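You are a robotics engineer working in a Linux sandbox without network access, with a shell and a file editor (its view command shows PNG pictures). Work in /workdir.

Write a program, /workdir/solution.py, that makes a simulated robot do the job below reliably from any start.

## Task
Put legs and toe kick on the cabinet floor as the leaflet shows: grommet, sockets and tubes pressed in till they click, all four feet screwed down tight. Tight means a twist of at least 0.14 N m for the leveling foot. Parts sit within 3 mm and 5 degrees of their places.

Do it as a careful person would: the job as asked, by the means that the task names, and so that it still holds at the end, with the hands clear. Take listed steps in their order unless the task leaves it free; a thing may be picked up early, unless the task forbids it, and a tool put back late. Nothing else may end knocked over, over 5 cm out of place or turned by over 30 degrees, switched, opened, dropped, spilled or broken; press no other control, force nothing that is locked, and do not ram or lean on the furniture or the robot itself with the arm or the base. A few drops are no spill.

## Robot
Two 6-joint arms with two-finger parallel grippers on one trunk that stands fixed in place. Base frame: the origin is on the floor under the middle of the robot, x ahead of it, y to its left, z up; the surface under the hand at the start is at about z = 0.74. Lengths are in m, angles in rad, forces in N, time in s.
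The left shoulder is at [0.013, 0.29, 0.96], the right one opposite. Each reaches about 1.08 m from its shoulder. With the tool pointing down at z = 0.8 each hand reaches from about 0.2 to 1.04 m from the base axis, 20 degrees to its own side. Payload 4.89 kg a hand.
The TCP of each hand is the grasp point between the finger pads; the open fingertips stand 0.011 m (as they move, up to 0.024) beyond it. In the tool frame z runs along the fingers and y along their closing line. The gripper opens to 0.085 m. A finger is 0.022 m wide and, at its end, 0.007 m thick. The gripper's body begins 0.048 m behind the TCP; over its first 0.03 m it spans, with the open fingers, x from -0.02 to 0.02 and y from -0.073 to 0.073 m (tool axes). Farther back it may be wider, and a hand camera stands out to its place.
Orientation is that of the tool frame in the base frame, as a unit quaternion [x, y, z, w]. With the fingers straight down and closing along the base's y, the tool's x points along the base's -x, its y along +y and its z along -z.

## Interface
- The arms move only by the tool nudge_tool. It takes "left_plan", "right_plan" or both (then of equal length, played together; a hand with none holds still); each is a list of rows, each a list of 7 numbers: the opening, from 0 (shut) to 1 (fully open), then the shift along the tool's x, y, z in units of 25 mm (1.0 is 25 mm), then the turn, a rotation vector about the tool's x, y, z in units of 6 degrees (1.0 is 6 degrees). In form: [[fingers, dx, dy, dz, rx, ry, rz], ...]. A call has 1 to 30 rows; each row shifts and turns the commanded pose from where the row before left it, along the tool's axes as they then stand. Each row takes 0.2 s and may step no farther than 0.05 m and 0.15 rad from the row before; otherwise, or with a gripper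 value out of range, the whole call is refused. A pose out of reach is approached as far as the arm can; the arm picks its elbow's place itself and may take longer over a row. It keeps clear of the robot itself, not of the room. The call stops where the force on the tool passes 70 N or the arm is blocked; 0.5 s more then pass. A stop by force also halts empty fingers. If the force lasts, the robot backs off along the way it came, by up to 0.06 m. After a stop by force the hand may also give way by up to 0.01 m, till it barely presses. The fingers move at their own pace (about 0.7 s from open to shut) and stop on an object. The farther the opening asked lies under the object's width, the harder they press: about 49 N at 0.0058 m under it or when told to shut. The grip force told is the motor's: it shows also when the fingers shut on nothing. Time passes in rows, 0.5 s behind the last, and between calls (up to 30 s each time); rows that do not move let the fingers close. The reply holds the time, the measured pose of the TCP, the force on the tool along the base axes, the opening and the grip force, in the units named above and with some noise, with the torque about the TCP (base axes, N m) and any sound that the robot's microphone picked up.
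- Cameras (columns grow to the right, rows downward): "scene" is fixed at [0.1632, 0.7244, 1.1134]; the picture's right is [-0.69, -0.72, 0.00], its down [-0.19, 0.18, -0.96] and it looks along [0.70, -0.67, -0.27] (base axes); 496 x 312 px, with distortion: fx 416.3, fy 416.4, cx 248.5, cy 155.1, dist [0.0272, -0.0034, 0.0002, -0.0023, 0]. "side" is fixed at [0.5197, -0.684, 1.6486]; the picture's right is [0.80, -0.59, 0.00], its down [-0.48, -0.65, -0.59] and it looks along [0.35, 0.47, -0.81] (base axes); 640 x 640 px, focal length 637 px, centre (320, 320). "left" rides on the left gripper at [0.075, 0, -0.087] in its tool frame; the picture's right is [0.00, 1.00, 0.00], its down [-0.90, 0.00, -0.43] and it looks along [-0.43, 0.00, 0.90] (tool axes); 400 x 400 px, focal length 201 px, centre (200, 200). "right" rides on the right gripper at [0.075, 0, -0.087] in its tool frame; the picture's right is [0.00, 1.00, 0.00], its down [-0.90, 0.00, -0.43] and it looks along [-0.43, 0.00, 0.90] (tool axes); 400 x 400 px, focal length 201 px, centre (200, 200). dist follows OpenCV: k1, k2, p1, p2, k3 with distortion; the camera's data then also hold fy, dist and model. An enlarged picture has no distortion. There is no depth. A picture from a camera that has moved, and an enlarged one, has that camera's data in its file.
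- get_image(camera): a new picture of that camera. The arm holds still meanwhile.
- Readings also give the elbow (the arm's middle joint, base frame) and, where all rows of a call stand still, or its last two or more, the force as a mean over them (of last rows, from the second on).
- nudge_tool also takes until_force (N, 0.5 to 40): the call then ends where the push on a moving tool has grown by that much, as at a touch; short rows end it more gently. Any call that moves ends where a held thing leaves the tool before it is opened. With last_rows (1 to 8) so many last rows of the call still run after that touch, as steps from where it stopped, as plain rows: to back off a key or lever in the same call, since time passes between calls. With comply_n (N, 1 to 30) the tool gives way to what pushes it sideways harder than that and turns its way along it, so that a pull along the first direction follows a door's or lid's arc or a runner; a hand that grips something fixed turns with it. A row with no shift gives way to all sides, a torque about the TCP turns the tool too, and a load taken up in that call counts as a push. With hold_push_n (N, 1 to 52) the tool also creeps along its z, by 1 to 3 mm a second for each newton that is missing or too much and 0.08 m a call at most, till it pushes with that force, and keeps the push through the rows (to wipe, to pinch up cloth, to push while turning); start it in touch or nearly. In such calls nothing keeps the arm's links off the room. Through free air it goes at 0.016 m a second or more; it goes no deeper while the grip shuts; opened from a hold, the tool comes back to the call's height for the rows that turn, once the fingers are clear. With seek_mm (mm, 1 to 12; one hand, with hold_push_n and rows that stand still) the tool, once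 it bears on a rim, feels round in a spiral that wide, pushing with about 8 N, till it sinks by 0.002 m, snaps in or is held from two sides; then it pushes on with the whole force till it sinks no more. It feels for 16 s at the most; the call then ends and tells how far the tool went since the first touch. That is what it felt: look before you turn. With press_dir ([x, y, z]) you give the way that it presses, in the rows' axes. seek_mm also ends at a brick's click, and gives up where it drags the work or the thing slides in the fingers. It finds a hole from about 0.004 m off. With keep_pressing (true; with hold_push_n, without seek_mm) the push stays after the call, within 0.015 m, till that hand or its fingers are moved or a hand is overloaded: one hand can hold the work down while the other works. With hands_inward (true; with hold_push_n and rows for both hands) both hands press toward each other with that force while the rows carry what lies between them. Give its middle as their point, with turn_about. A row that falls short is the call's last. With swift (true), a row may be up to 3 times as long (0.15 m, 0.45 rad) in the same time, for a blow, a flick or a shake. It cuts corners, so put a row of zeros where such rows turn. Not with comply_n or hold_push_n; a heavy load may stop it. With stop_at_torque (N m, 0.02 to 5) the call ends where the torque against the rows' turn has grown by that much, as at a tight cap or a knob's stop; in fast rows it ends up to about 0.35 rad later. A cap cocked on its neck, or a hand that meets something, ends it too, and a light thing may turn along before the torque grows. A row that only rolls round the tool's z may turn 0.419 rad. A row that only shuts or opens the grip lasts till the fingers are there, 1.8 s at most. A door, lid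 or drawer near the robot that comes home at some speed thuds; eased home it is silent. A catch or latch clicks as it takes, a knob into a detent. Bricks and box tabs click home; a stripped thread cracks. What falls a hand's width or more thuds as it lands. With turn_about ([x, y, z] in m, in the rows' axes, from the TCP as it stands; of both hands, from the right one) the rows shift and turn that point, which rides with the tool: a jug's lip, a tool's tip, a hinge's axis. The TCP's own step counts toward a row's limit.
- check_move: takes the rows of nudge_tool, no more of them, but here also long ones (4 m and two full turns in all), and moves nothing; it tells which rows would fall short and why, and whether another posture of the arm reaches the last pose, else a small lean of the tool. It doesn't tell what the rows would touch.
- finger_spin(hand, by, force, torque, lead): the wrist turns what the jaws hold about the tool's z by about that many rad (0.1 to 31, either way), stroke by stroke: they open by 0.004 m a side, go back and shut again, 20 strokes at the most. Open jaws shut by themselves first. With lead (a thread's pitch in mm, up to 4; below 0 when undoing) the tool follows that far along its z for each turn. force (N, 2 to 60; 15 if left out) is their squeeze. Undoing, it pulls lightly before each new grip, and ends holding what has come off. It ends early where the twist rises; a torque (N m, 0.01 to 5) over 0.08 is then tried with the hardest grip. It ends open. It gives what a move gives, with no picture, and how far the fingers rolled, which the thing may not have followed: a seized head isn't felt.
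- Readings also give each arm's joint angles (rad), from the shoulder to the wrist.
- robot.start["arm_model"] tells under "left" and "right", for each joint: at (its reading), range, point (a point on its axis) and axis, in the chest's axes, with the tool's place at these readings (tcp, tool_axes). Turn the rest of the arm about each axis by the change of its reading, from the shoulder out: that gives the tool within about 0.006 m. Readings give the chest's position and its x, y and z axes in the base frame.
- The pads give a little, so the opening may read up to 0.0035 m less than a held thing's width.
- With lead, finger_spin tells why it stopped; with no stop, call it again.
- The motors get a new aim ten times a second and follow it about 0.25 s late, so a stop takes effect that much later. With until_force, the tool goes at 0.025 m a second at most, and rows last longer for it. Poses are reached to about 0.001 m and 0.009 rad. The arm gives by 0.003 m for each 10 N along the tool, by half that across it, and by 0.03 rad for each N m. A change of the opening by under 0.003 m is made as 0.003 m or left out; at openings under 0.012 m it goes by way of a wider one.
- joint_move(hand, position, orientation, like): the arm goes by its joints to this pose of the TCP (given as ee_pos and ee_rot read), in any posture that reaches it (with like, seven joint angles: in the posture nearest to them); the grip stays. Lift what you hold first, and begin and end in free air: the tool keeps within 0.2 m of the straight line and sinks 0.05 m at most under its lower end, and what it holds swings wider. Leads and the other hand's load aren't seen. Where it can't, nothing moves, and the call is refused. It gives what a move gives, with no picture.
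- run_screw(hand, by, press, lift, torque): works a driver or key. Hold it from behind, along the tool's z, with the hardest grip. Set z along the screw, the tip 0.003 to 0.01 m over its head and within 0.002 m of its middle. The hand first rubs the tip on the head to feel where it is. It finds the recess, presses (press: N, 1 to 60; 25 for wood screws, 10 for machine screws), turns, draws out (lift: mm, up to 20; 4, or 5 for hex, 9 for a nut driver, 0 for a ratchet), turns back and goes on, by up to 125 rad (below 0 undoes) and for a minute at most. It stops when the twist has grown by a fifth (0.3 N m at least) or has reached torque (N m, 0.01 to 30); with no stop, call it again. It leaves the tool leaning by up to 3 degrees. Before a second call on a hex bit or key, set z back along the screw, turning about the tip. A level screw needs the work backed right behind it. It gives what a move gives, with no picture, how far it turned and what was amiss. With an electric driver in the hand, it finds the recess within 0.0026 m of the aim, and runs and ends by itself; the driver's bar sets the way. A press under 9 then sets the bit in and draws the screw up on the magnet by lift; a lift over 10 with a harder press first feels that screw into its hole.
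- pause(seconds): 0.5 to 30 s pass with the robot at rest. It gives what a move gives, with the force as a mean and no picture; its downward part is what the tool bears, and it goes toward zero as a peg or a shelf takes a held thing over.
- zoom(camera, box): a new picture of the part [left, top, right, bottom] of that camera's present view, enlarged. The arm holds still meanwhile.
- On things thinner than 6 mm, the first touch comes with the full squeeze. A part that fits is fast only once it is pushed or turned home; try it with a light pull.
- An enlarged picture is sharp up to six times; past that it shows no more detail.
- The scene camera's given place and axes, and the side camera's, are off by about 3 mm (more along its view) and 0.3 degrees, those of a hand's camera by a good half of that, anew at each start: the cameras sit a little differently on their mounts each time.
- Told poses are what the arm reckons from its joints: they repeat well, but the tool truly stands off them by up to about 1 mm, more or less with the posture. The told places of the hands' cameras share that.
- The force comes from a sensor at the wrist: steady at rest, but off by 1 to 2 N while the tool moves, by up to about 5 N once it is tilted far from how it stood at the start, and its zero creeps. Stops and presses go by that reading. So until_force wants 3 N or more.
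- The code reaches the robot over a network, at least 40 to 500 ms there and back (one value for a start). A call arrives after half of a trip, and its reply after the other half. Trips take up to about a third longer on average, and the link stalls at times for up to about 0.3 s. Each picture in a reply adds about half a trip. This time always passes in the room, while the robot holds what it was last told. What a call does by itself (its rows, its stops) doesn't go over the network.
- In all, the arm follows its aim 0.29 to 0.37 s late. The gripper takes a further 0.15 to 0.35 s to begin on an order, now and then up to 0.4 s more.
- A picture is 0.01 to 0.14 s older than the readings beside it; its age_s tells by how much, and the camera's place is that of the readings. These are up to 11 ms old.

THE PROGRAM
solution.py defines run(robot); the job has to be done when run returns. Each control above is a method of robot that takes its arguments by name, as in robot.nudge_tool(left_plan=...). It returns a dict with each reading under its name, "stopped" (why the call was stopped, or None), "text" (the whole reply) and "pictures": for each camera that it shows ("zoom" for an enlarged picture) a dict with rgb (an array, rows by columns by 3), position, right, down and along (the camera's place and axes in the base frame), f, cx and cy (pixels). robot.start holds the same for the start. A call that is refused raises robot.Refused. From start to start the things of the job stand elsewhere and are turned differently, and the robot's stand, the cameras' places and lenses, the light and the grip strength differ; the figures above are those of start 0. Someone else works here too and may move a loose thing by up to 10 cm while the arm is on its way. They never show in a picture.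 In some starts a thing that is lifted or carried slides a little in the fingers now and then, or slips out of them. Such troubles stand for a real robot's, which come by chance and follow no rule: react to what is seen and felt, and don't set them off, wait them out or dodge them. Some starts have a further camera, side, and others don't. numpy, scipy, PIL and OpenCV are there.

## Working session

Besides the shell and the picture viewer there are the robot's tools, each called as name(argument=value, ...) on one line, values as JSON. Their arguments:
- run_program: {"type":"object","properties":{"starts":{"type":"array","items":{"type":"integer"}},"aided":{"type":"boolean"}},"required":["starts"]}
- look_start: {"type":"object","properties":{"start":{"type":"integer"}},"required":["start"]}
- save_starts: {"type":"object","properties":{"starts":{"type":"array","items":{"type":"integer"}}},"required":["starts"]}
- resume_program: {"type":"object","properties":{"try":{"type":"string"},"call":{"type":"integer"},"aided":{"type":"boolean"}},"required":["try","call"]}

Start 0 reads:
time_s: 0.0
left_ee_pos: [0.552, 0.0983, 1.0351]
left_ee_rot: [0.0, 1.0, 0.0, 0.0]
left_contact_force: [0.0, 0.0, 0.0]
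left_moment: [0.0, 0.0, 0.0]
left_gripper_width: 0.0853
left_grasp_force: 0.2
left_joint angles: [0.349, 0.22, 0.0, 1.602, 1.824, 1.571, 0.349]
left_elbow: [0.145, 0.3819, 1.3749]
right_ee_pos: [0.6258, -0.4279, 0.9801]
right_ee_rot: [0.0, 1.0, 0.001, 0.0]
right_contact_force: [0.0, 0.0, 0.0]
right_moment: [0.0, 0.0, 0.0]
right_gripper_width: 0.0853
right_grasp_force: 0.0
right_joint angles: [-0.253, 0.211, 0.0, 1.761, 1.972, 1.571, -0.253]
right_elbow: [0.148, -0.436, 1.3758]
chest position: [0.0, 0.0001, 0.9601]
chest axes: [[1.0, 0.0, 0.0], [0.0, 1.0, 0.0], [0.0, 0.0, 1.0]]
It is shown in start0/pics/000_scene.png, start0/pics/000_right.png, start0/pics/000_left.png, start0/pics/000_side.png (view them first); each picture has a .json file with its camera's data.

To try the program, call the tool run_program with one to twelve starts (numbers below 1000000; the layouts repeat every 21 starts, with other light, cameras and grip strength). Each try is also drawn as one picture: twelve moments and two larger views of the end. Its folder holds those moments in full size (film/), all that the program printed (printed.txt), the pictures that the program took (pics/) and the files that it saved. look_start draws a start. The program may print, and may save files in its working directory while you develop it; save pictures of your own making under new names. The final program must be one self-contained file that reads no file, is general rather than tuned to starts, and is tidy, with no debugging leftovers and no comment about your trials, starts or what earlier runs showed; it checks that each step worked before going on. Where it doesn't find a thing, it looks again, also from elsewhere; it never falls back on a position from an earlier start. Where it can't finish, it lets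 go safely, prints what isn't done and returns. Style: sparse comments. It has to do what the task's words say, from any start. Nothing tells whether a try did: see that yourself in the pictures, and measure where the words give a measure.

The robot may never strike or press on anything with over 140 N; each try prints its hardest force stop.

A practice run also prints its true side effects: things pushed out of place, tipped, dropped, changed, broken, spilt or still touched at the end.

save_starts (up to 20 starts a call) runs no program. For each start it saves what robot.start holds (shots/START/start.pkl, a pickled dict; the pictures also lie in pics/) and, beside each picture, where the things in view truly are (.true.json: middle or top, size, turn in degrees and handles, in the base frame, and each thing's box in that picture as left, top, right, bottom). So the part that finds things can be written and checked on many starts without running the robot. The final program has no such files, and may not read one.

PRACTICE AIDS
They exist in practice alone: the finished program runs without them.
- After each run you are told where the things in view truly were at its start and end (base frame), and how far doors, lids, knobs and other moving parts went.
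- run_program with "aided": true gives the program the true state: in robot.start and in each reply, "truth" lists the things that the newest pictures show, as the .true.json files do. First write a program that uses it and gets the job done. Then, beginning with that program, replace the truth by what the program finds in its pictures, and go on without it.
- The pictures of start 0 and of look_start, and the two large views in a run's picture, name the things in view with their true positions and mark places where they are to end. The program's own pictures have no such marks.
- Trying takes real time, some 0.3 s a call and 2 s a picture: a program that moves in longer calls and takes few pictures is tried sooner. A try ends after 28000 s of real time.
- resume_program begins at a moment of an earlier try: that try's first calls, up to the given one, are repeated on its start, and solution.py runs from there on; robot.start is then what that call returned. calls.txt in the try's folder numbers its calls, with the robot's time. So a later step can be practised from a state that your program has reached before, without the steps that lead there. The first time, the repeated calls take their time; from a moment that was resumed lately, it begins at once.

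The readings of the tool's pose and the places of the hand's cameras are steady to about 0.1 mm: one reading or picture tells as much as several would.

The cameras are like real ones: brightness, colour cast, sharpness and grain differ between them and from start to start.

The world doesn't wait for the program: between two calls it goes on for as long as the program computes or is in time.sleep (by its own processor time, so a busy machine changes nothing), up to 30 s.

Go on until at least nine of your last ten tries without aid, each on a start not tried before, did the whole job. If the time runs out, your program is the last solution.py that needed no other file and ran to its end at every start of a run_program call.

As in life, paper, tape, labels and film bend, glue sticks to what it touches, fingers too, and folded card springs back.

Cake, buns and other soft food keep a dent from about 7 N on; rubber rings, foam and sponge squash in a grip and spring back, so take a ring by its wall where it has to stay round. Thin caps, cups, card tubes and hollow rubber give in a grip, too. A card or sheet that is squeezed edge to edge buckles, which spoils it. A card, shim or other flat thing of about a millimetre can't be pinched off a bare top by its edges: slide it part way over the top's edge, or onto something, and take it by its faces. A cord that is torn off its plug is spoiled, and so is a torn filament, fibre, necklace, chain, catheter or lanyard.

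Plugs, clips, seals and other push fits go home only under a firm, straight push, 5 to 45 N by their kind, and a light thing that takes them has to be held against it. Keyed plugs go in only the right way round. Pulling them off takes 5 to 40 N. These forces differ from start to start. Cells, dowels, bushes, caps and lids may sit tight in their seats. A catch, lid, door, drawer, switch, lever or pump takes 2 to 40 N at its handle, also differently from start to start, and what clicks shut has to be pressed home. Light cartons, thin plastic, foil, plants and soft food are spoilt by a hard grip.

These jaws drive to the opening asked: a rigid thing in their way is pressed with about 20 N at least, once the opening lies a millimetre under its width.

```bash
cd /workdir; ls -laR . | head -50; cat start0/pics/*.json; nproc; free -g; python3 -c "import cv2, scipy, numpy; print(cv2.__version__, scipy.__version__, numpy.__version__)"
```

```text
.:
total 16
drwxr-xr-x  4 agent agent 4096 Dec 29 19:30 .
drwxr-xr-x 22 root  root  4096 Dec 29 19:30 ..
drwxr-xr-x  2 agent agent 4096 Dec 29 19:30 pics
drwxr-xr-x  3 agent agent 4096 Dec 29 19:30 start0

./pics:
total 8
drwxr-xr-x 2 agent agent 4096 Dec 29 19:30 .
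drwxr-xr-x 4 agent agent 4096 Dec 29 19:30 ..

./start0:
total 12
drwxr-xr-x 3 agent agent 4096 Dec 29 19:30 .
drwxr-xr-x 4 agent agent 4096 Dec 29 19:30 ..
drwxr-xr-x 2 agent agent 4096 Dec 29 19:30 pics

./start0/pics:
total 1396
drwxr-xr-x 2 agent agent   4096 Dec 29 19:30 .
drwxr-xr-x 3 agent agent   4096 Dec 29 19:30 ..
-rw-r--r-- 1 agent agent    194 Jan  1  1970 000_left.json
-rw-r--r-- 1 agent agent 218877 Jan  1  1970 000_left.png
-rw-r--r-- 1 agent agent    194 Jan  1  1970 000_right.json
-rw-r--r-- 1 agent agent 259413 Jan  1  1970 000_right.png
-rw-r--r-- 1 agent agent    275 Jan  1  1970 000_scene.json
-rw-r--r-- 1 agent agent 247595 Jan  1  1970 000_scene.png
-rw-r--r-- 1 agent agent    197 Jan  1  1970 000_side.json
-rw-r--r-- 1 agent agent 668254 Jan  1  1970 000_side.png
{"position": [0.4767, 0.0975, 1.1217], "right": [-0.001, 1.0, 0.0001], "down": [0.9023, 0.0008, 0.4311], "along": [0.4311, 0.0006, -0.9023], "f": 200.8, "cx": 200.0, "cy": 200.0, "age_s": 0.033}{"position": [0.5511, -0.4287, 1.068], "right": [-0.0011, 1.0, 0.0006], "down": [0.9029, 0.0007, 0.4297], "along": [0.4297, 0.001, -0.9029], "f": 200.8, "cx": 200.0, "cy": 200.0, "age_s": 0.026}{"position": [0.1632, 0.7244, 1.1134], "right": [-0.69, -0.7238, 0.0], "down": [-0.1923, 0.1833, -0.9641], "along": [0.6978, -0.6652, -0.2657], "f": 416.3, "cx": 248.5, "cy": 155.1, "fy": 416.4, "dist": [0.0272, -0.0034, 0.0002, -0.0023, 0], "model": "radial", "age_s": 0.09}{"position": [0.5197, -0.684, 1.6486], "right": [0.8045, -0.594, 0.0], "down": [-0.4816, -0.6524, -0.5852], "along": [0.3476, 0.4708, -0.8109], "f": 636.7, "cx": 320.0, "cy": 320.0, "age_s": 0.069}2
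               total        used        free      shared  buff/cache   available
Mem:               3           0           3           0           0           3
Swap:              0           0           0
4.12.0 1.16.1 2.3.5
```

View /workdir/start0/pics/000_scene.png

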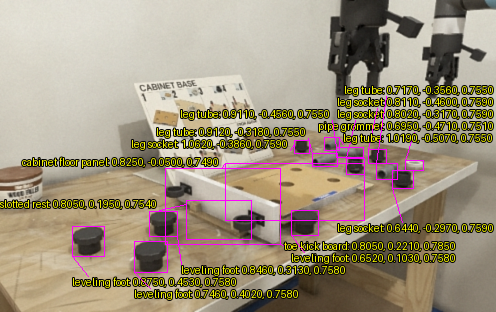

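View /workdir/start0/pics/000_side.png

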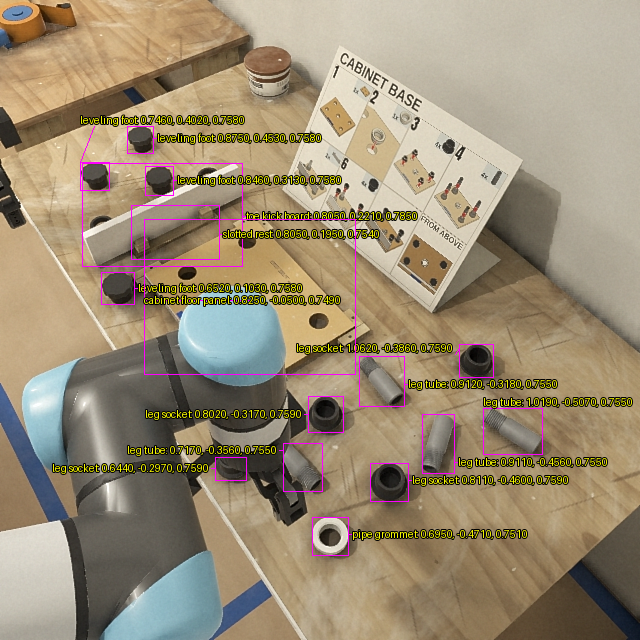

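View /workdir/start0/pics/000_left.png

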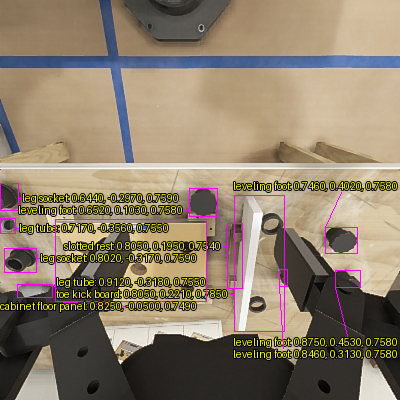

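View /workdir/start0/pics/000_right.png

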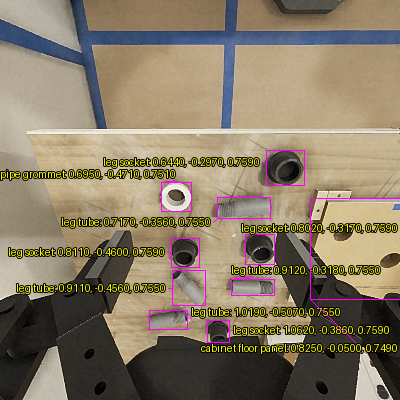

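save_starts(starts=[0,1,2,3,4,5,6,7,8,9,10,11,12,13,14,15,16,17,18,19])

```text
shots/0: start.pkl, pics/000_scene.true.json, pics/000_right.true.json, pics/000_left.true.json, pics/000_side.true.json
shots/1: start.pkl, pics/000_scene.true.json, pics/000_right.true.json, pics/000_left.true.json, pics/000_side.true.json
shots/2: start.pkl, pics/000_scene.true.json, pics/000_right.true.json, pics/000_left.true.json, pics/000_side.true.json
shots/3: start.pkl, pics/000_scene.true.json, pics/000_right.true.json, pics/000_left.true.json, pics/000_side.true.json
shots/4: start.pkl, pics/000_scene.true.json, pics/000_right.true.json, pics/000_left.true.json, pics/000_side.true.json
shots/5: start.pkl, pics/000_scene.true.json, pics/000_right.true.json, pics/000_left.true.json, pics/000_side.true.json
shots/6: start.pkl, pics/000_scene.true.json, pics/000_right.true.json, pics/000_left.true.json, pics/000_side.true.json
shots/7: start.pkl, pics/000_scene.true.json, pics/000_right.true.json, pics/000_left.true.json, pics/000_side.true.json
shots/8: start.pkl, pics/000_scene.true.json, pics/000_right.true.json, pics/000_left.true.json, pics/000_side.true.json
shots/9: start.pkl, pics/000_scene.true.json, pics/000_right.true.json, pics/000_left.true.json, pics/000_side.true.json
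shots/10: start.pkl, pics/000_scene.true.json, pics/000_right.true.json, pics/000_left.true.json, pics/000_side.true.json
shots/11: start.pkl, pics/000_scene.true.json, pics/000_right.true.json, pics/000_left.true.json, pics/000_side.true.json
shots/12: start.pkl, pics/000_scene.true.json, pics/000_right.true.json, pics/000_left.true.json, pics/000_side.true.json
shots/13: start.pkl, pics/000_scene.true.json, pics/000_right.true.json, pics/000_left.true.json, pics/000_side.true.json
shots/14: start.pkl, pics/000_scene.true.json, pics/000_right.true.json, pics/000_left.true.json, pics/000_side.true.json
shots/15: start.pkl, pics/000_scene.true.json, pics/000_right.true.json, pics/000_left.true.json, pics/000_side.true.json
shots/16: start.pkl, pics/000_scene.true.json, pics/000_right.true.json, pics/000_left.true.json, pics/000_side.true.json
shots/17: start.pkl, pics/000_scene.true.json, pics/000_right.true.json, pics/000_left.true.json, pics/000_side.true.json
shots/18: start.pkl, pics/000_scene.true.json, pics/000_right.true.json, pics/000_left.true.json, pics/000_side.true.json
shots/19: start.pkl, pics/000_scene.true.json, pics/000_right.true.json, pics/000_left.true.json, pics/000_side.true.json
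```

```bash
cd /workdir; ls -R shots/0; python3 -c "
import json,pickle
for t in json.load(open('shots/0/pics/000_side.true.json')): print(t)
" ; cat shots/0/pics/000_side.true.json | head -c 1500; python3 -c "
import pickle
d=pickle.load(open('/workdir/shots/0/start.pkl','rb'))
for k,v in d.items():
    if k!='pictures': print(k,repr(v))
    else:
        for c,p in v.items(): print(c,{a:(b if a!='rgb' else b.shape) for a,b in p.items()})
"
```

```text
shots/0:
pics
start.pkl

shots/0/pics:
000_left.json
000_left.png
000_left.true.json
000_right.json
000_right.png
000_right.true.json
000_scene.json
000_scene.png
000_scene.true.json
000_side.json
000_side.png
000_side.true.json
time_s
things
{"time_s": 0.0, "things": [{"name": "toe kick board", "centre": [0.805, 0.221, 0.785], "size": [0.32, 0.068, 0.075], "yaw": 0.0, "tilt": 0, "foot_top_z": [0.748, 0.823], "box": [82, 163, 242, 266]}, {"name": "pipe grommet", "centre": [0.695, -0.471, 0.751], "size": [0.05, 0.05, 0.022], "yaw": 176.0, "tilt": 0, "foot_top_z": [0.74, 0.762], "box": [312, 517, 348, 555]}, {"name": "leg socket", "centre": [0.644, -0.297, 0.759], "size": [0.054, 0.054, 0.039], "yaw": -22.0, "tilt": 0, "foot_top_z": [0.74, 0.779], "box": [215, 457, 246, 480]}, {"name": "leg socket", "centre": [1.062, -0.386, 0.759], "size": [0.054, 0.054, 0.039], "yaw": 106.0, "tilt": 0, "foot_top_z": [0.74, 0.779], "box": [459, 344, 493, 377]}, {"name": "leg socket", "centre": [0.802, -0.317, 0.759], "size": [0.054, 0.054, 0.039], "yaw": 146.0, "tilt": 0, "foot_top_z": [0.74, 0.779], "box": [308, 396, 343, 432]}, {"name": "leg socket", "centre": [0.811, -0.46, 0.759], "size": [0.054, 0.054, 0.039], "yaw": 140.0, "tilt": 0, "foot_top_z": [0.74, 0.779], "box": [370, 463, 408, 501]}, {"name": "leg tube", "centre": [1.019, -0.507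, 0.755], "size": [0.03, 0.03, 0.088], "yaw": 105.0, "tilt": 90, "foot_top_z": [0.74, 0.77], "box": [483, 408, 542, 454]}, {"name": "leg tube", "centre": [0.717, -0.356, 0.755], "size": [0.03, 0.03, 0.088], "yaw": -83.0, "tilt": 90, "foot_top_z": [0.74, 0.77], "box": [283, 443, 322, 491]}, {"name": "leg tube", "centre": [0.911, -0.456, 0.755], "size": [0.03, 0.03, 0.088], "yaw": -147.0, "tilt":stopped None
text 'time_s: 0.0\nleft_ee_pos: [0.552, 0.0983, 1.0351]\nleft_ee_rot: [0.0, 1.0, 0.0, 0.0]\nleft_contact_force: [0.0, 0.0, 0.0]\nleft_moment: [0.0, 0.0, 0.0]\nleft_gripper_width: 0.0853\nleft_grasp_force: 0.2\nleft_joint angles: [0.349, 0.22, 0.0, 1.602, 1.824, 1.571, 0.349]\nleft_elbow: [0.145, 0.3819, 1.3749]\nright_ee_pos: [0.6258, -0.4279, 0.9801]\nright_ee_rot: [0.0, 1.0, 0.001, 0.0]\nright_contact_force: [0.0, 0.0, 0.0]\nright_moment: [0.0, 0.0, 0.0]\nright_gripper_width: 0.0853\nright_grasp_force: 0.0\nright_joint angles: [-0.253, 0.211, 0.0, 1.761, 1.972, 1.571, -0.253]\nright_elbow: [0.148, -0.436, 1.3758]\nchest position: [0.0, 0.0001, 0.9601]\nchest axes: [[1.0, 0.0, 0.0], [0.0, 1.0, 0.0], [0.0, 0.0, 1.0]]'
time_s 0.0
left_ee_pos [0.552, 0.0983, 1.0351]
left_ee_rot [0.0, 1.0, 0.0, 0.0]
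left_contact_force [0.0, 0.0, 0.0]
left_moment [0.0, 0.0, 0.0]
left_gripper_width 0.0853
left_grasp_force 0.2
left_joint angles [0.349, 0.22, 0.0, 1.602, 1.824, 1.571, 0.349]
left_elbow [0.145, 0.3819, 1.3749]
right_ee_pos [0.6258, -0.4279, 0.9801]
right_ee_rot [0.0, 1.0, 0.001, 0.0]
right_contact_force [0.0, 0.0, 0.0]
right_moment [0.0, 0.0, 0.0]
right_gripper_width 0.0853
right_grasp_force 0.0
right_joint angles [-0.253, 0.211, 0.0, 1.761, 1.972, 1.571, -0.253]
right_elbow [0.148, -0.436, 1.3758]
chest position [0.0, 0.0001, 0.9601]
chest axes [[1.0, 0.0, 0.0], [0.0, 1.0, 0.0], [0.0, 0.0, 1.0]]
scene {'position': array([0.1632, 0.7244, 1.1134]), 'right': array([-0.69  , -0.7238,  0.    ]), 'down': array([-0.1923,  0.1833, -0.9641]), 'along': array([ 0.6978, -0.6652, -0.2657]), 'f': 416.3, 'cx': 248.5, 'cy': 155.1, 'fy': 416.4, 'dist': array([ 0.0272, -0.0034,  0.0002, -0.0023,  0.    ]), 'model': 'radial', 'age_s': 0.09, 'rgb': (312, 496, 3)}
right {'position': array([ 0.5511, -0.4287,  1.068 ]), 'right': array([-1.1e-03,  1.0e+00,  6.0e-04]), 'down': array([9.029e-01, 7.000e-04, 4.297e-01]), 'along': array([ 0.4297,  0.001 , -0.9029]), 'f': 200.8, 'cx': 200.0, 'cy': 200.0, 'age_s': 0.026, 'rgb': (400, 400, 3)}
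left {'position': array([0.4767, 0.0975, 1.1217]), 'right': array([-1.e-03,  1.e+00,  1.e-04]), 'down': array([9.023e-01, 8.000e-04, 4.311e-01]), 'along': array([ 4.311e-01,  6.000e-04, -9.023e-01]), 'f': 200.8, 'cx': 200.0, 'cy': 200.0, 'age_s': 0.033, 'rgb': (400, 400, 3)}
side {'position': array([ 0.5197, -0.684 ,  1.6486]), 'right': array([ 0.8045, -0.594 ,  0.    ]), 'down': array([-0.4816, -0.6524, -0.5852]), 'along': array([ 0.3476,  0.4708, -0.8109]), 'f': 636.7, 'cx': 320.0, 'cy': 320.0, 'age_s': 0.069, 'rgb': (640, 640, 3)}
arm_model {'left': {'at': [0.34924, 0.21974, 0.0, 1.60308, 1.82317, 1.57132, 0.34994], 'range': [[-2.96706, 2.96706], [-1.65806, 1.95477], [0.0, 0.0], [0.03491, 2.86234], [-1.15192, 4.76475], [-2.96706, 2.96706], [-3.05433, 3.05433]], 'point': [[0.06, 0.42, 0.0], [0.0128, 0.2903, 0.0], [0.0128, 0.2903, 0.0], [0.1447, 0.3817, 0.4148], [0.5014, 0.2518, 0.317], [0.4579, 0.1325, 0.317], [0.5519, 0.0983, 0.2171]], 'axis': [[0.0, 0.0, -1.0], [0.3423, 0.9396, 0.0], [0.0, 0.0, 0.0], [0.3423, 0.9396, 0.0], [-0.3423, -0.9396, 0.0], [0.9396, -0.3423, 0.0005], [-0.0006, -0.0004, 1.0]], 'slides': [False, False, False, False, False, False, False], 'tcp': [0.552, 0.0983, 0.075], 'tool_axes': [[-1.0, -0.0006, -0.0006], [-0.0006, 1.0, 0.0004], [0.0006, 0.0004, -1.0]]}, 'right': {'at': [-0.25325, 0.21153, 0.0, 1.76086, 1.97152, 1.5701, -0.25377], 'range': [[-2.96706, 2.96706], [-1.65806, 1.95477], [0.0, 0.0], [0.03491, 2.86234], [-1.15192, 4.76475], [-2.96706, 2.96706], [-3.05433, 3.05433]], 'point': [[0.06, -0.42, 0.0], [0.0946, -0.2864, 0.0], [0.0946, -0.2864, 0.0], [0.1482, -0.4356, 0.4155], [0.4974, -0.526, 0.2622], [0.5293, -0.4031, 0.2622], [0.626, -0.428, 0.1621]], 'axis': [[0.0, 0.0, 1.0], [0.2506, 0.9681, 0.0], [0.0, 0.0, 0.0], [0.2506, 0.9681, 0.0],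 [-0.2506, -0.9681, 0.0], [-0.9681, 0.2506, 0.001], [-0.0008, 0.0009, -1.0]], 'slides': [False, False, False, False, False, False, False], 'tcp': [0.6259, -0.4279, 0.0201], 'tool_axes': [[-1.0, -0.0004, 0.0008], [-0.0004, 1.0, 0.0009], [-0.0008, 0.0009, -1.0]]}}
```

View /workdir/shots/0/pics/000_side.png

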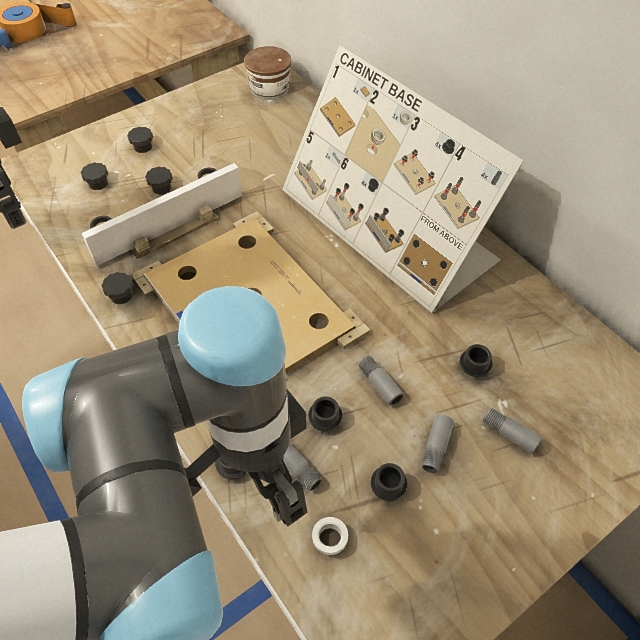

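```bash
cd /workdir; cat > truth.py <<'EOF'
import json,glob,sys
def things(s):
    out=[]
    for f in sorted(glob.glob(f'shots/{s}/pics/*.true.json')):
        for t in json.load(open(f))['things']:
            if not any(o['name']==t['name'] and o.get('centre')==t.get('centre') for o in out):
                out.append(t)
    return sorted(out,key=lambda t:t['name'])
if __name__=='__main__':
    for s in sys.argv[1:]:
        print('---',s)
        for t in things(s): print({k:v for k,v in t.items() if k!='box'})
EOF
python3 truth.py 0 1 2
```

```text
--- 0
{'name': 'cabinet floor panel', 'centre': [0.825, -0.05, 0.749], 'size': [0.32, 0.239, 0.018], 'yaw': -90.0, 'tilt': 0, 'foot_top_z': [0.74, 0.758]}
{'name': 'leg socket', 'centre': [0.644, -0.297, 0.759], 'size': [0.054, 0.054, 0.039], 'yaw': -22.0, 'tilt': 0, 'foot_top_z': [0.74, 0.779]}
{'name': 'leg socket', 'centre': [1.062, -0.386, 0.759], 'size': [0.054, 0.054, 0.039], 'yaw': 106.0, 'tilt': 0, 'foot_top_z': [0.74, 0.779]}
{'name': 'leg socket', 'centre': [0.802, -0.317, 0.759], 'size': [0.054, 0.054, 0.039], 'yaw': 146.0, 'tilt': 0, 'foot_top_z': [0.74, 0.779]}
{'name': 'leg socket', 'centre': [0.811, -0.46, 0.759], 'size': [0.054, 0.054, 0.039], 'yaw': 140.0, 'tilt': 0, 'foot_top_z': [0.74, 0.779]}
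{'name': 'leg tube', 'centre': [1.019, -0.507, 0.755], 'size': [0.03, 0.03, 0.088], 'yaw': 105.0, 'tilt': 90, 'foot_top_z': [0.74, 0.77]}
{'name': 'leg tube', 'centre': [0.717, -0.356, 0.755], 'size': [0.03, 0.03, 0.088], 'yaw': -83.0, 'tilt': 90, 'foot_top_z': [0.74, 0.77]}
{'name': 'leg tube', 'centre': [0.911, -0.456, 0.755], 'size': [0.03, 0.03, 0.088], 'yaw': -147.0, 'tilt': 90, 'foot_top_z': [0.74, 0.77]}
{'name': 'leg tube', 'centre': [0.912, -0.318, 0.755], 'size': [0.03, 0.03, 0.088], 'yaw': 87.0, 'tilt': 90, 'foot_top_z': [0.74, 0.77]}
{'name': 'leveling foot', 'centre': [0.875, 0.453, 0.758], 'size': [0.054, 0.054, 0.036], 'yaw': -41.0, 'tilt': 0, 'foot_top_z': [0.74, 0.776]}
{'name': 'leveling foot', 'centre': [0.652, 0.103, 0.758], 'size': [0.054, 0.054, 0.036], 'yaw': -12.0, 'tilt': 0, 'foot_top_z': [0.74, 0.776]}
{'name': 'leveling foot', 'centre': [0.846, 0.313, 0.758], 'size': [0.054, 0.054, 0.036], 'yaw': 47.0, 'tilt': 0, 'foot_top_z': [0.74, 0.776]}
{'name': 'leveling foot', 'centre': [0.746, 0.402, 0.758], 'size': [0.054, 0.054, 0.036], 'yaw': -103.0, 'tilt': 0, 'foot_top_z': [0.74, 0.776]}
{'name': 'pipe grommet', 'centre': [0.695, -0.471, 0.751], 'size': [0.05, 0.05, 0.022], 'yaw': 176.0, 'tilt': 0, 'foot_top_z': [0.74, 0.762]}
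{'name': 'slotted rest', 'centre': [0.805, 0.195, 0.754], 'size': [0.18, 0.06, 0.028], 'yaw': 0.0, 'tilt': 0, 'foot_top_z': [0.74, 0.768]}
{'name': 'toe kick board', 'centre': [0.805, 0.221, 0.785], 'size': [0.32, 0.068, 0.075], 'yaw': 0.0, 'tilt': 0, 'foot_top_z': [0.748, 0.823]}
--- 1
{'name': 'cabinet floor panel', 'centre': [0.825, -0.05, 0.749], 'size': [0.32, 0.239, 0.018], 'yaw': -90.0, 'tilt': 0, 'foot_top_z': [0.74, 0.758]}
{'name': 'leg socket', 'centre': [0.744, -0.551, 0.759], 'size': [0.054, 0.054, 0.039], 'yaw': -119.0, 'tilt': 0, 'foot_top_z': [0.74, 0.779]}
{'name': 'leg socket', 'centre': [0.656, -0.05, 0.759], 'size': [0.054, 0.054, 0.039], 'yaw': 178.0, 'tilt': 0, 'foot_top_z': [0.74, 0.779]}
{'name': 'leg socket', 'centre': [0.842, -0.285, 0.759], 'size': [0.054, 0.054, 0.039], 'yaw': 44.0, 'tilt': 0, 'foot_top_z': [0.74, 0.779]}
{'name': 'leg socket', 'centre': [1.031, -0.433, 0.759], 'size': [0.054, 0.054, 0.039], 'yaw': -85.0, 'tilt': 0, 'foot_top_z': [0.74, 0.779]}
{'name': 'leg tube', 'centre': [0.713, -0.284, 0.755], 'size': [0.03, 0.03, 0.088], 'yaw': 20.0, 'tilt': 90, 'foot_top_z': [0.74, 0.77]}
{'name': 'leg tube', 'centre': [0.906, -0.459, 0.755], 'size': [0.03, 0.03, 0.088], 'yaw': -70.0, 'tilt': 90, 'foot_top_z': [0.74, 0.77]}
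{'name': 'leg tube', 'centre': [0.68, -0.423, 0.755], 'size': [0.03, 0.03, 0.088], 'yaw': 175.0, 'tilt': 90, 'foot_top_z': [0.74, 0.77]}
{'name': 'leg tube', 'centre': [0.798, -0.395, 0.755], 'size': [0.03, 0.03, 0.088], 'yaw': -139.0, 'tilt': 90, 'foot_top_z': [0.74, 0.77]}
{'name': 'leveling foot', 'centre': [0.656, 0.071, 0.758], 'size': [0.054, 0.054, 0.036], 'yaw': 11.0, 'tilt': 0, 'foot_top_z': [0.74, 0.776]}
{'name': 'leveling foot', 'centre': [0.674, 0.438, 0.758], 'size': [0.054, 0.054, 0.036], 'yaw': -55.0, 'tilt': 0, 'foot_top_z': [0.74, 0.776]}
{'name': 'leveling foot', 'centre': [0.893, 0.34, 0.758], 'size': [0.054, 0.054, 0.036], 'yaw': -142.0, 'tilt': 0, 'foot_top_z': [0.74, 0.776]}
{'name': 'leveling foot', 'centre': [0.665, 0.277, 0.758], 'size': [0.054, 0.054, 0.036], 'yaw': 89.0, 'tilt': 0, 'foot_top_z': [0.74, 0.776]}
{'name': 'pipe grommet', 'centre': [0.831, -0.573, 0.751], 'size': [0.05, 0.05, 0.022], 'yaw': -158.0, 'tilt': 0, 'foot_top_z': [0.74, 0.762]}
{'name': 'slotted rest', 'centre': [0.876, 0.217, 0.754], 'size': [0.18, 0.06, 0.028], 'yaw': -1.0, 'tilt': 0, 'foot_top_z': [0.74, 0.768]}
{'name': 'toe kick board', 'centre': [0.877, 0.244, 0.785], 'size': [0.32, 0.068, 0.075], 'yaw': -1.0, 'tilt': 0, 'foot_top_z': [0.748, 0.823]}
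--- 2
{'name': 'cabinet floor panel', 'centre': [0.875, 0.0, 0.749], 'size': [0.32, 0.239, 0.018], 'yaw': -90.0, 'tilt': 0, 'foot_top_z': [0.74, 0.758]}
{'name': 'leg socket', 'centre': [0.98, -0.257, 0.759], 'size': [0.054, 0.054, 0.039], 'yaw': 179.0, 'tilt': 0, 'foot_top_z': [0.74, 0.779]}
{'name': 'leg socket', 'centre': [0.702, -0.019, 0.759], 'size': [0.054, 0.054, 0.039], 'yaw': 32.0, 'tilt': 0, 'foot_top_z': [0.74, 0.779]}
{'name': 'leg socket', 'centre': [0.802, -0.248, 0.759], 'size': [0.054, 0.054, 0.039], 'yaw': 7.0, 'tilt': 0, 'foot_top_z': [0.74, 0.779]}
{'name': 'leg socket', 'centre': [0.889, -0.267, 0.759], 'size': [0.054, 0.054, 0.039], 'yaw': 162.0, 'tilt': 0, 'foot_top_z': [0.74, 0.779]}
{'name': 'leg tube', 'centre': [0.678, -0.122, 0.755], 'size': [0.03, 0.03, 0.088], 'yaw': 30.0, 'tilt': 90, 'foot_top_z': [0.74, 0.77]}
{'name': 'leg tube', 'centre': [0.712, -0.229, 0.755], 'size': [0.03, 0.03, 0.088], 'yaw': -48.0, 'tilt': 90, 'foot_top_z': [0.74, 0.77]}
{'name': 'leg tube', 'centre': [0.942, -0.417, 0.755], 'size': [0.03, 0.03, 0.088], 'yaw': -32.0, 'tilt': 90, 'foot_top_z': [0.74, 0.77]}
{'name': 'leg tube', 'centre': [0.77, -0.476, 0.755], 'size': [0.03, 0.03, 0.088], 'yaw': -122.0, 'tilt': 90, 'foot_top_z': [0.74, 0.77]}
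{'name': 'leveling foot', 'centre': [0.702, 0.119, 0.758], 'size': [0.054, 0.054, 0.036], 'yaw': -31.0, 'tilt': 0, 'foot_top_z': [0.74, 0.776]}
{'name': 'leveling foot', 'centre': [0.762, 0.365, 0.758], 'size': [0.054, 0.054, 0.036], 'yaw': 140.0, 'tilt': 0, 'foot_top_z': [0.74, 0.776]}
{'name': 'leveling foot', 'centre': [0.757, 0.474, 0.758], 'size': [0.054, 0.054, 0.036], 'yaw': 120.0, 'tilt': 0, 'foot_top_z': [0.74, 0.776]}
{'name': 'leveling foot', 'centre': [0.95, 0.409, 0.758], 'size': [0.054, 0.054, 0.036], 'yaw': -65.0, 'tilt': 0, 'foot_top_z': [0.74, 0.776]}
{'name': 'pipe grommet', 'centre': [1.064, -0.345, 0.751], 'size': [0.05, 0.05, 0.022], 'yaw': 81.0, 'tilt': 0, 'foot_top_z': [0.74, 0.762]}
{'name': 'slotted rest', 'centre': [0.902, 0.221, 0.754], 'size': [0.18, 0.06, 0.028], 'yaw': -2.0, 'tilt': 0, 'foot_top_z': [0.74, 0.768]}
{'name': 'toe kick board', 'centre': [0.903, 0.248, 0.785], 'size': [0.32, 0.068, 0.075], 'yaw': -2.0, 'tilt': 0, 'foot_top_z': [0.748, 0.823]}
```

```bash
cd /workdir; mkdir -p view; python3 -c "
import cv2,numpy as np,pickle
ims=[]
for s in range(20):
    d=pickle.load(open(f'shots/{s}/start.pkl','rb'))
    print(s,list(d['pictures']),d['left_ee_pos'],d['right_ee_pos'],d['chest position'],d['pictures']['scene']['position'],d['pictures']['scene']['rgb'].shape, d['pictures']['left']['f'],d['pictures']['left']['rgb'].shape, 'dist' in d['pictures']['left'])
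    im=cv2.imread(f'shots/{s}/pics/000_side.png')
    im=cv2.resize(im,(480,480),interpolation=cv2.INTER_AREA); cv2.putText(im,str(s),(5,25),0,0.8,(0,0,255),2); ims.append(im)
cv2.imwrite('view/m1.png',np.vstack([np.hstack(ims[i*4:i*4+4]) for i in range(3)]))
cv2.imwrite('view/m2.png',np.vstack([np.hstack(ims[i*4:i*4+4]) for i in range(3,5)]))
"
```

```text
0 ['scene', 'right', 'left', 'side'] [0.552, 0.0983, 1.0351] [0.6258, -0.4279, 0.9801] [0.0, 0.0001, 0.9601] [0.1632 0.7244 1.1134] (312, 496, 3) 200.8 (400, 400, 3) False
1 ['scene', 'right', 'left', 'side'] [0.6744, 0.2246, 1.0215] [0.6911, -0.295, 1.041] [0.0, -0.0, 0.9601] [0.4121 0.8682 1.177 ] (312, 496, 3) 200.8 (400, 400, 3) False
2 ['scene', 'right', 'left', 'side'] [0.5763, 0.2776, 1.0234] [0.6088, -0.1905, 1.0317] [0.0002, -0.0002, 0.9599] [0.1217 1.146  1.121 ] (312, 496, 3) 200.8 (400, 400, 3) False
3 ['scene', 'right', 'left', 'side'] [0.618, 0.2331, 0.9912] [0.5723, -0.3544, 0.9816] [0.0, -0.0001, 0.9597] [0.0247 0.5934 1.1783] (312, 496, 3) 200.8 (400, 400, 3) False
4 ['scene', 'right', 'left', 'side'] [0.5741, 0.2321, 1.0217] [0.69, -0.3391, 1.0402] [-0.0, -0.0001, 0.96] [0.2765 0.9553 1.1199] (312, 496, 3) 200.8 (400, 400, 3) False
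5 ['scene', 'right', 'left', 'side'] [0.5805, 0.2034, 0.9928] [0.5596, -0.3076, 1.0411] [0.0002, -0.0001, 0.96] [0.7833 0.9457 1.1048] (312, 496, 3) 200.8 (400, 400, 3) False
6 ['scene', 'right', 'left', 'side'] [0.661, 0.2182, 1.0618] [0.5911, -0.3319, 1.0518] [-0.0, 0.0001, 0.9601] [0.5094 1.1916 1.466 ] (312, 496, 3) 200.8 (400, 400, 3) False
7 ['scene', 'right', 'left', 'side'] [0.5322, 0.1757, 1.0746] [0.5921, -0.3038, 1.0534] [0.0002, -0.0, 0.96] [0.1691 0.8362 1.1097] (312, 496, 3) 200.8 (400, 400, 3) False
8 ['scene', 'right', 'left', 'side'] [0.5969, 0.2555, 1.017] [0.5954, -0.3194, 1.0618] [-0.0, 0.0001, 0.9601] [-0.1548  0.8262  1.4368] (312, 496, 3) 200.8 (400, 400, 3) False
9 ['scene', 'right', 'left', 'side'] [0.657, 0.3351, 1.0801] [0.5276, -0.1901, 1.0509] [-0.0001, -0.0, 0.96] [0.0995 1.2438 1.1893] (312, 496, 3) 200.8 (400, 400, 3) False
10 ['scene', 'right', 'left', 'side'] [0.5957, 0.1021, 1.0305] [0.6228, -0.4275, 1.078] [0.0, 0.0, 0.9598] [0.212  0.6908 1.3257] (312, 496, 3) 200.8 (400, 400, 3) False
11 ['scene', 'right', 'left', 'side'] [0.6257, 0.162, 1.0054] [0.6097, -0.3829, 1.0004] [-0.0001, -0.0001, 0.9601] [0.2307 0.7884 1.3284] (312, 496, 3) 200.8 (400, 400, 3) False
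12 ['scene', 'right', 'left', 'side'] [0.5489, 0.1147, 1.0291] [0.6315, -0.4694, 1.0638] [-0.0002, 0.0, 0.9599] [0.4172 0.882  1.138 ] (312, 496, 3) 200.8 (400, 400, 3) False
13 ['scene', 'right', 'left', 'side'] [0.6685, 0.1386, 0.9801] [0.5362, -0.3668, 1.0884] [-0.0002, -0.0001, 0.9599] [0.5199 0.9155 1.1533] (312, 496, 3) 200.8 (400, 400, 3) False
14 ['scene', 'right', 'left', 'side'] [0.6133, 0.2372, 1.0426] [0.7052, -0.3779, 0.9845] [0.0001, -0.0001, 0.9601] [0.4401 0.9159 1.0843] (312, 496, 3) 200.8 (400, 400, 3) False
15 ['scene', 'right', 'left', 'side'] [0.702, 0.2679, 0.9956] [0.5531, -0.2252, 1.05] [-0.0, -0.0001, 0.9599] [0.6233 1.0396 1.1031] (312, 496, 3) 200.8 (400, 400, 3) False
16 ['scene', 'right', 'left', 'side'] [0.6544, 0.3337, 1.0152] [0.6795, -0.3341, 1.0761] [0.0, 0.0, 0.9601] [0.5078 1.0133 1.1594] (312, 496, 3) 200.8 (400, 400, 3) False
17 ['scene', 'right', 'left', 'side'] [0.542, 0.1439, 1.0543] [0.532, -0.3675, 0.9835] [0.0, 0.0002, 0.9601] [-0.165   0.8701  1.3304] (312, 496, 3) 200.8 (400, 400, 3) False
18 ['scene', 'right', 'left', 'side'] [0.6957, 0.2574, 1.0342] [0.3841, -0.6164, 0.9948] [-0.0, -0.0, 0.9601] [0.2809 0.9134 1.1276] (312, 496, 3) 200.8 (400, 400, 3) False
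19 ['scene', 'right', 'left', 'side'] [0.5285, 0.1855, 1.0165] [0.503, -0.3525, 1.0643] [-0.0, 0.0001, 0.9599] [0.2533 0.8265 1.1087] (312, 496, 3) 200.8 (400, 400, 3) False
```

View /workdir/view/m1.png

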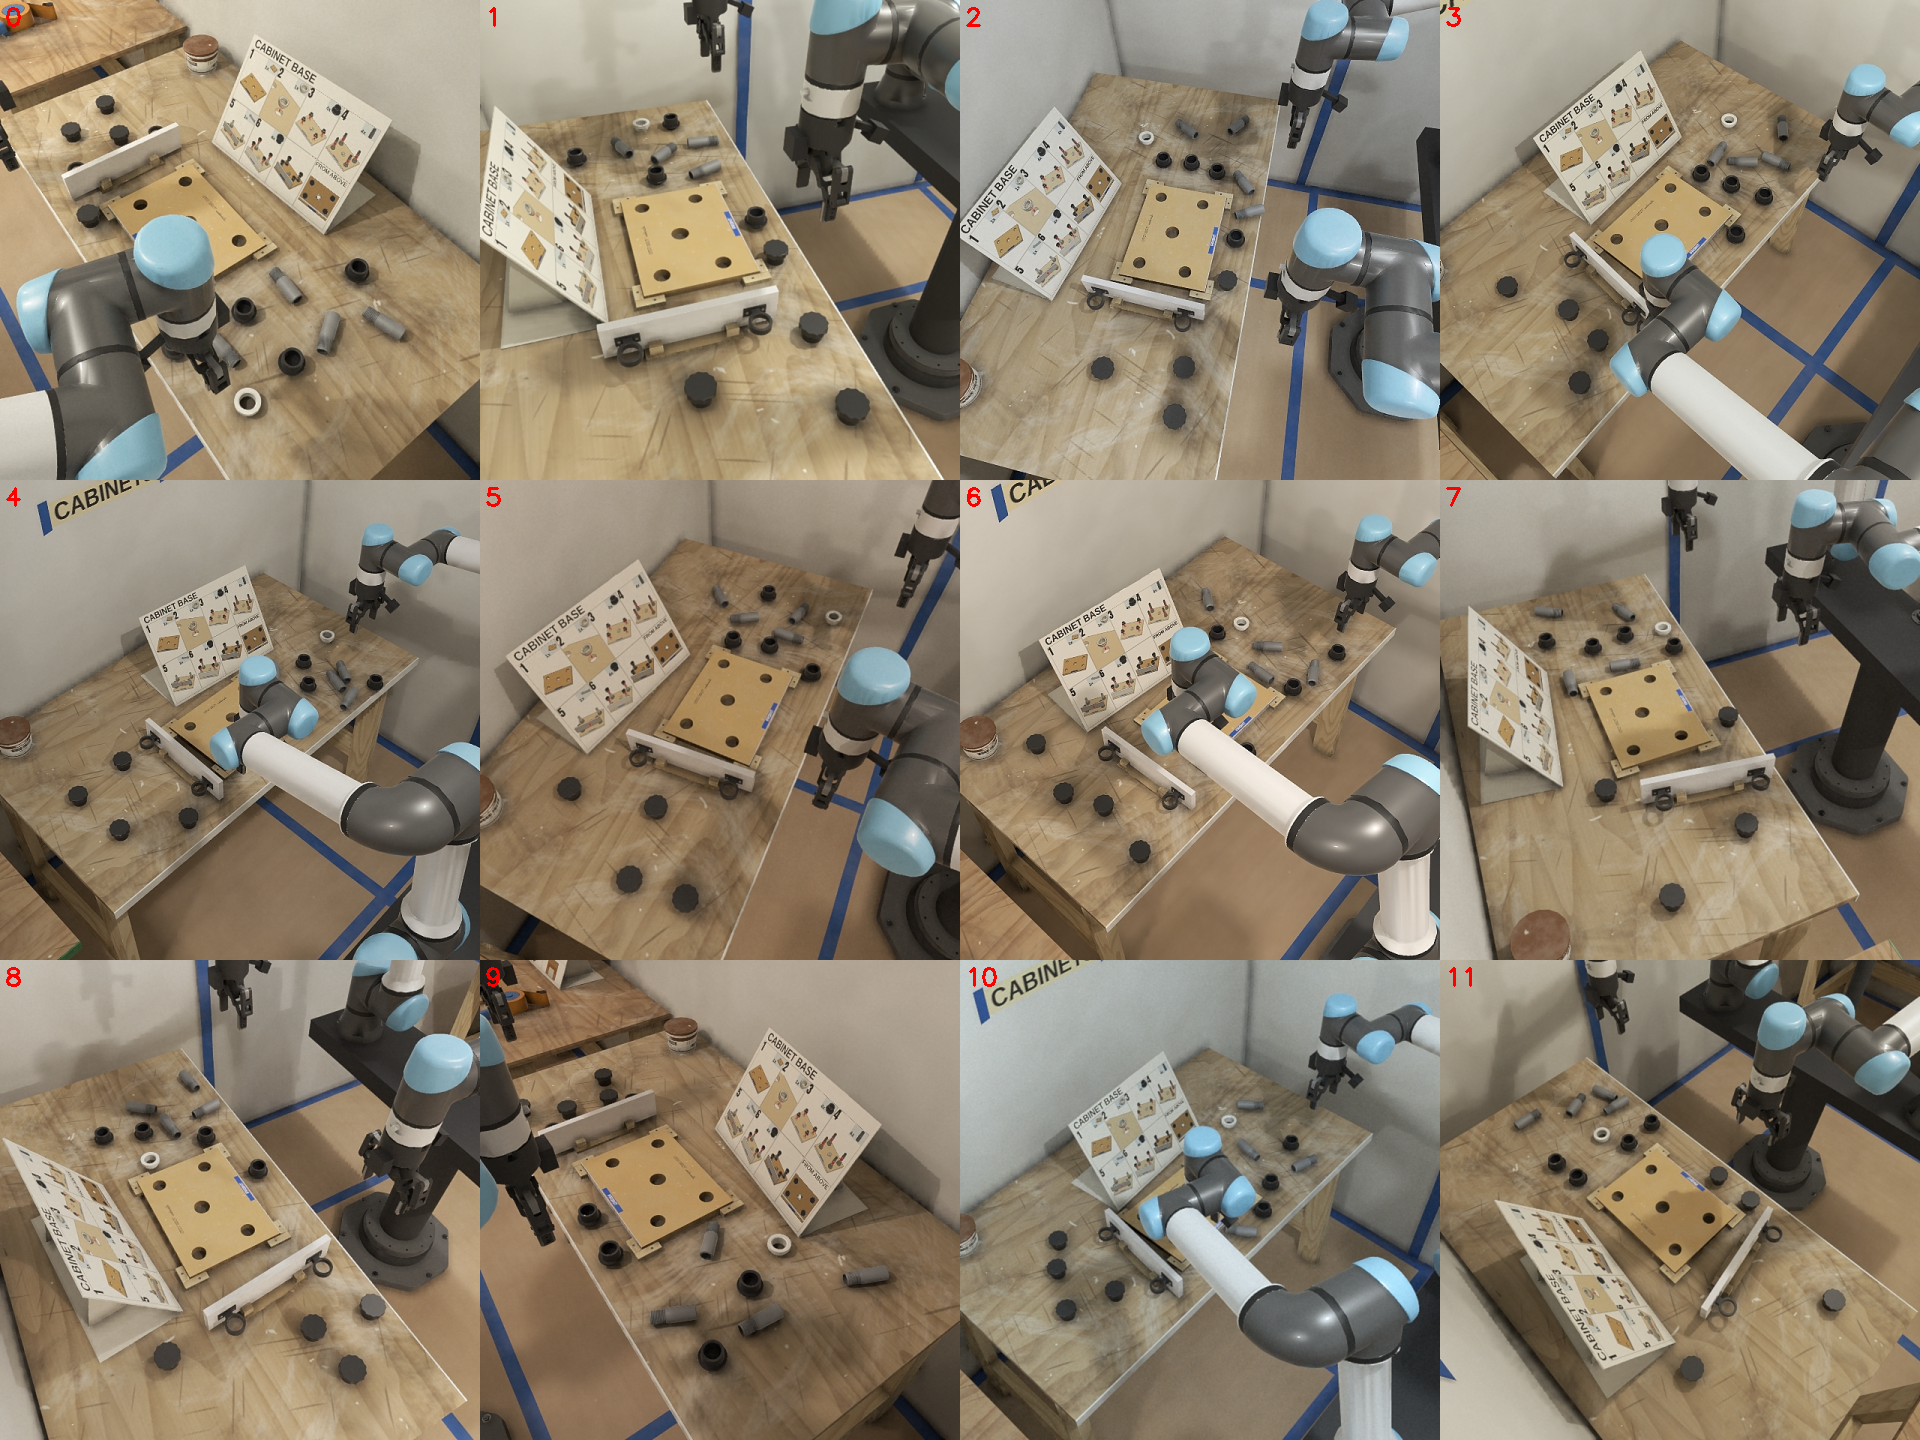

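View /workdir/view/m2.png

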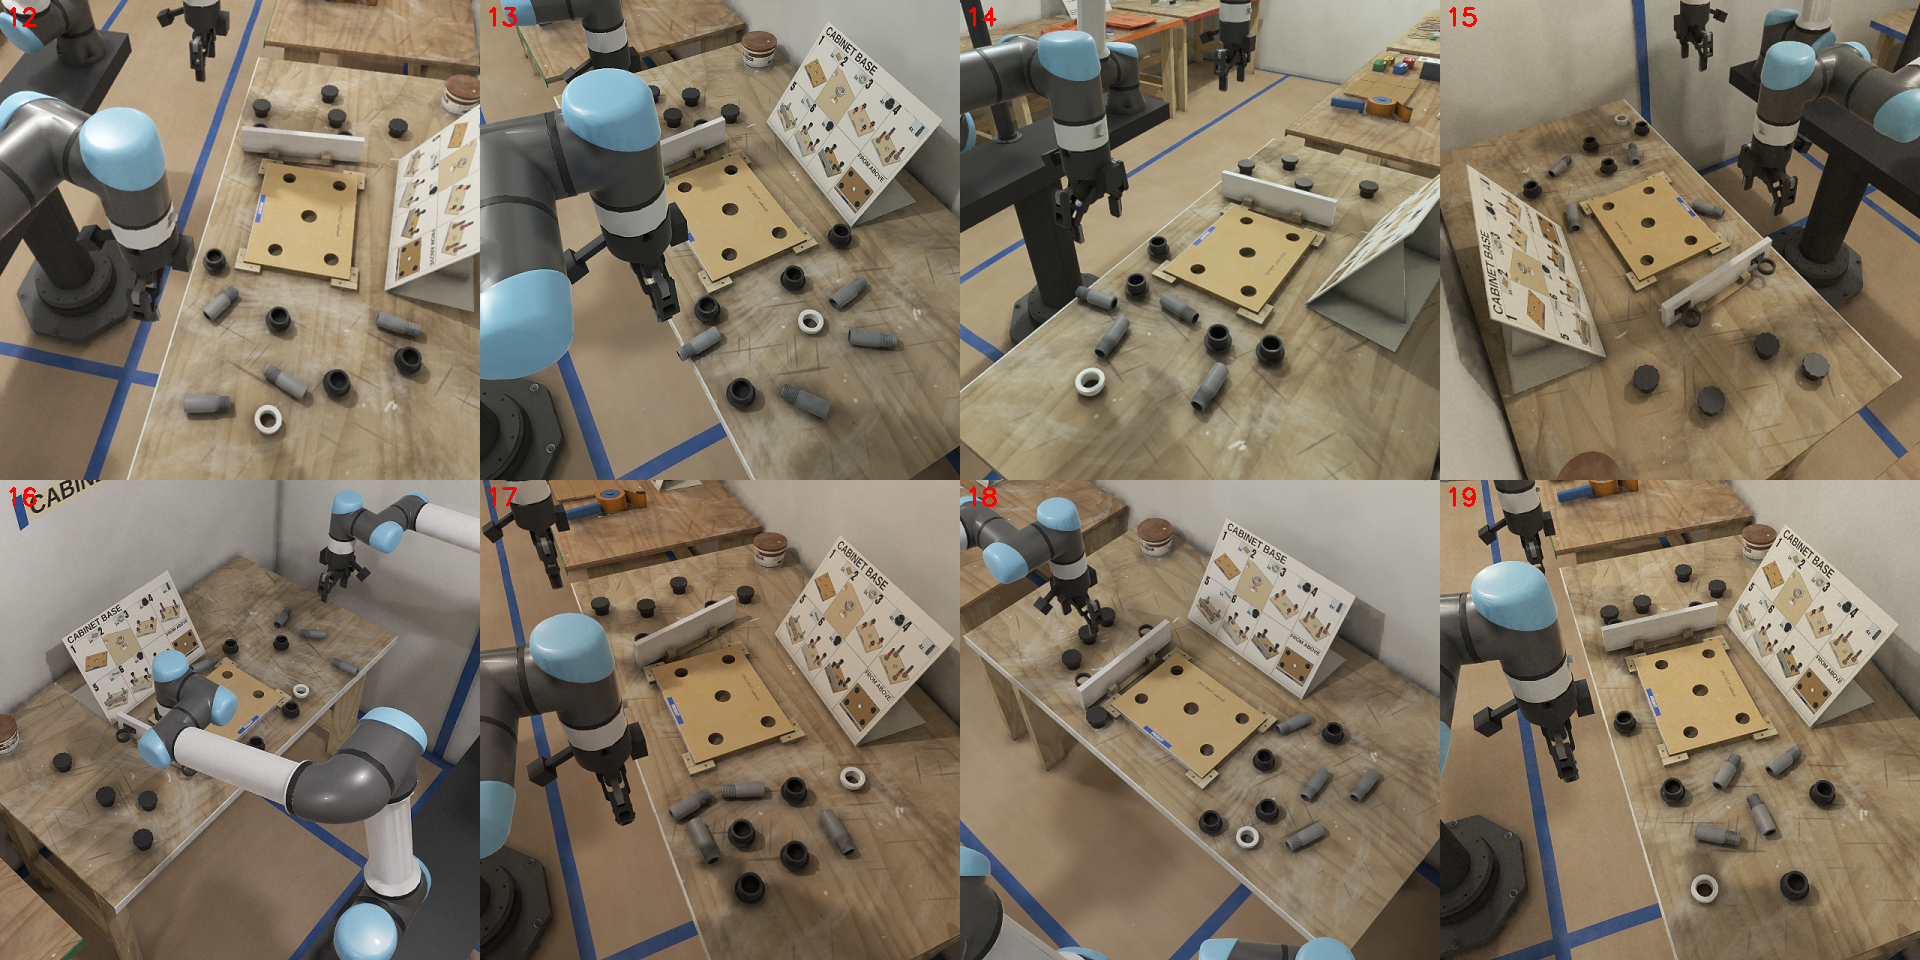

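save_starts(starts=[20,21,22,42,1000,1001])

```text
shots/20: start.pkl, pics/000_scene.true.json, pics/000_right.true.json, pics/000_left.true.json, pics/000_side.true.json
shots/21: start.pkl, pics/000_scene.true.json, pics/000_right.true.json, pics/000_left.true.json, pics/000_side.true.json
shots/22: start.pkl, pics/000_scene.true.json, pics/000_right.true.json, pics/000_left.true.json, pics/000_side.true.json
shots/42: start.pkl, pics/000_scene.true.json, pics/000_right.true.json, pics/000_left.true.json, pics/000_side.true.json
shots/1000: start.pkl, pics/000_scene.true.json, pics/000_right.true.json, pics/000_left.true.json, pics/000_side.true.json
shots/1001: start.pkl, pics/000_scene.true.json, pics/000_right.true.json, pics/000_left.true.json, pics/000_side.true.json
```

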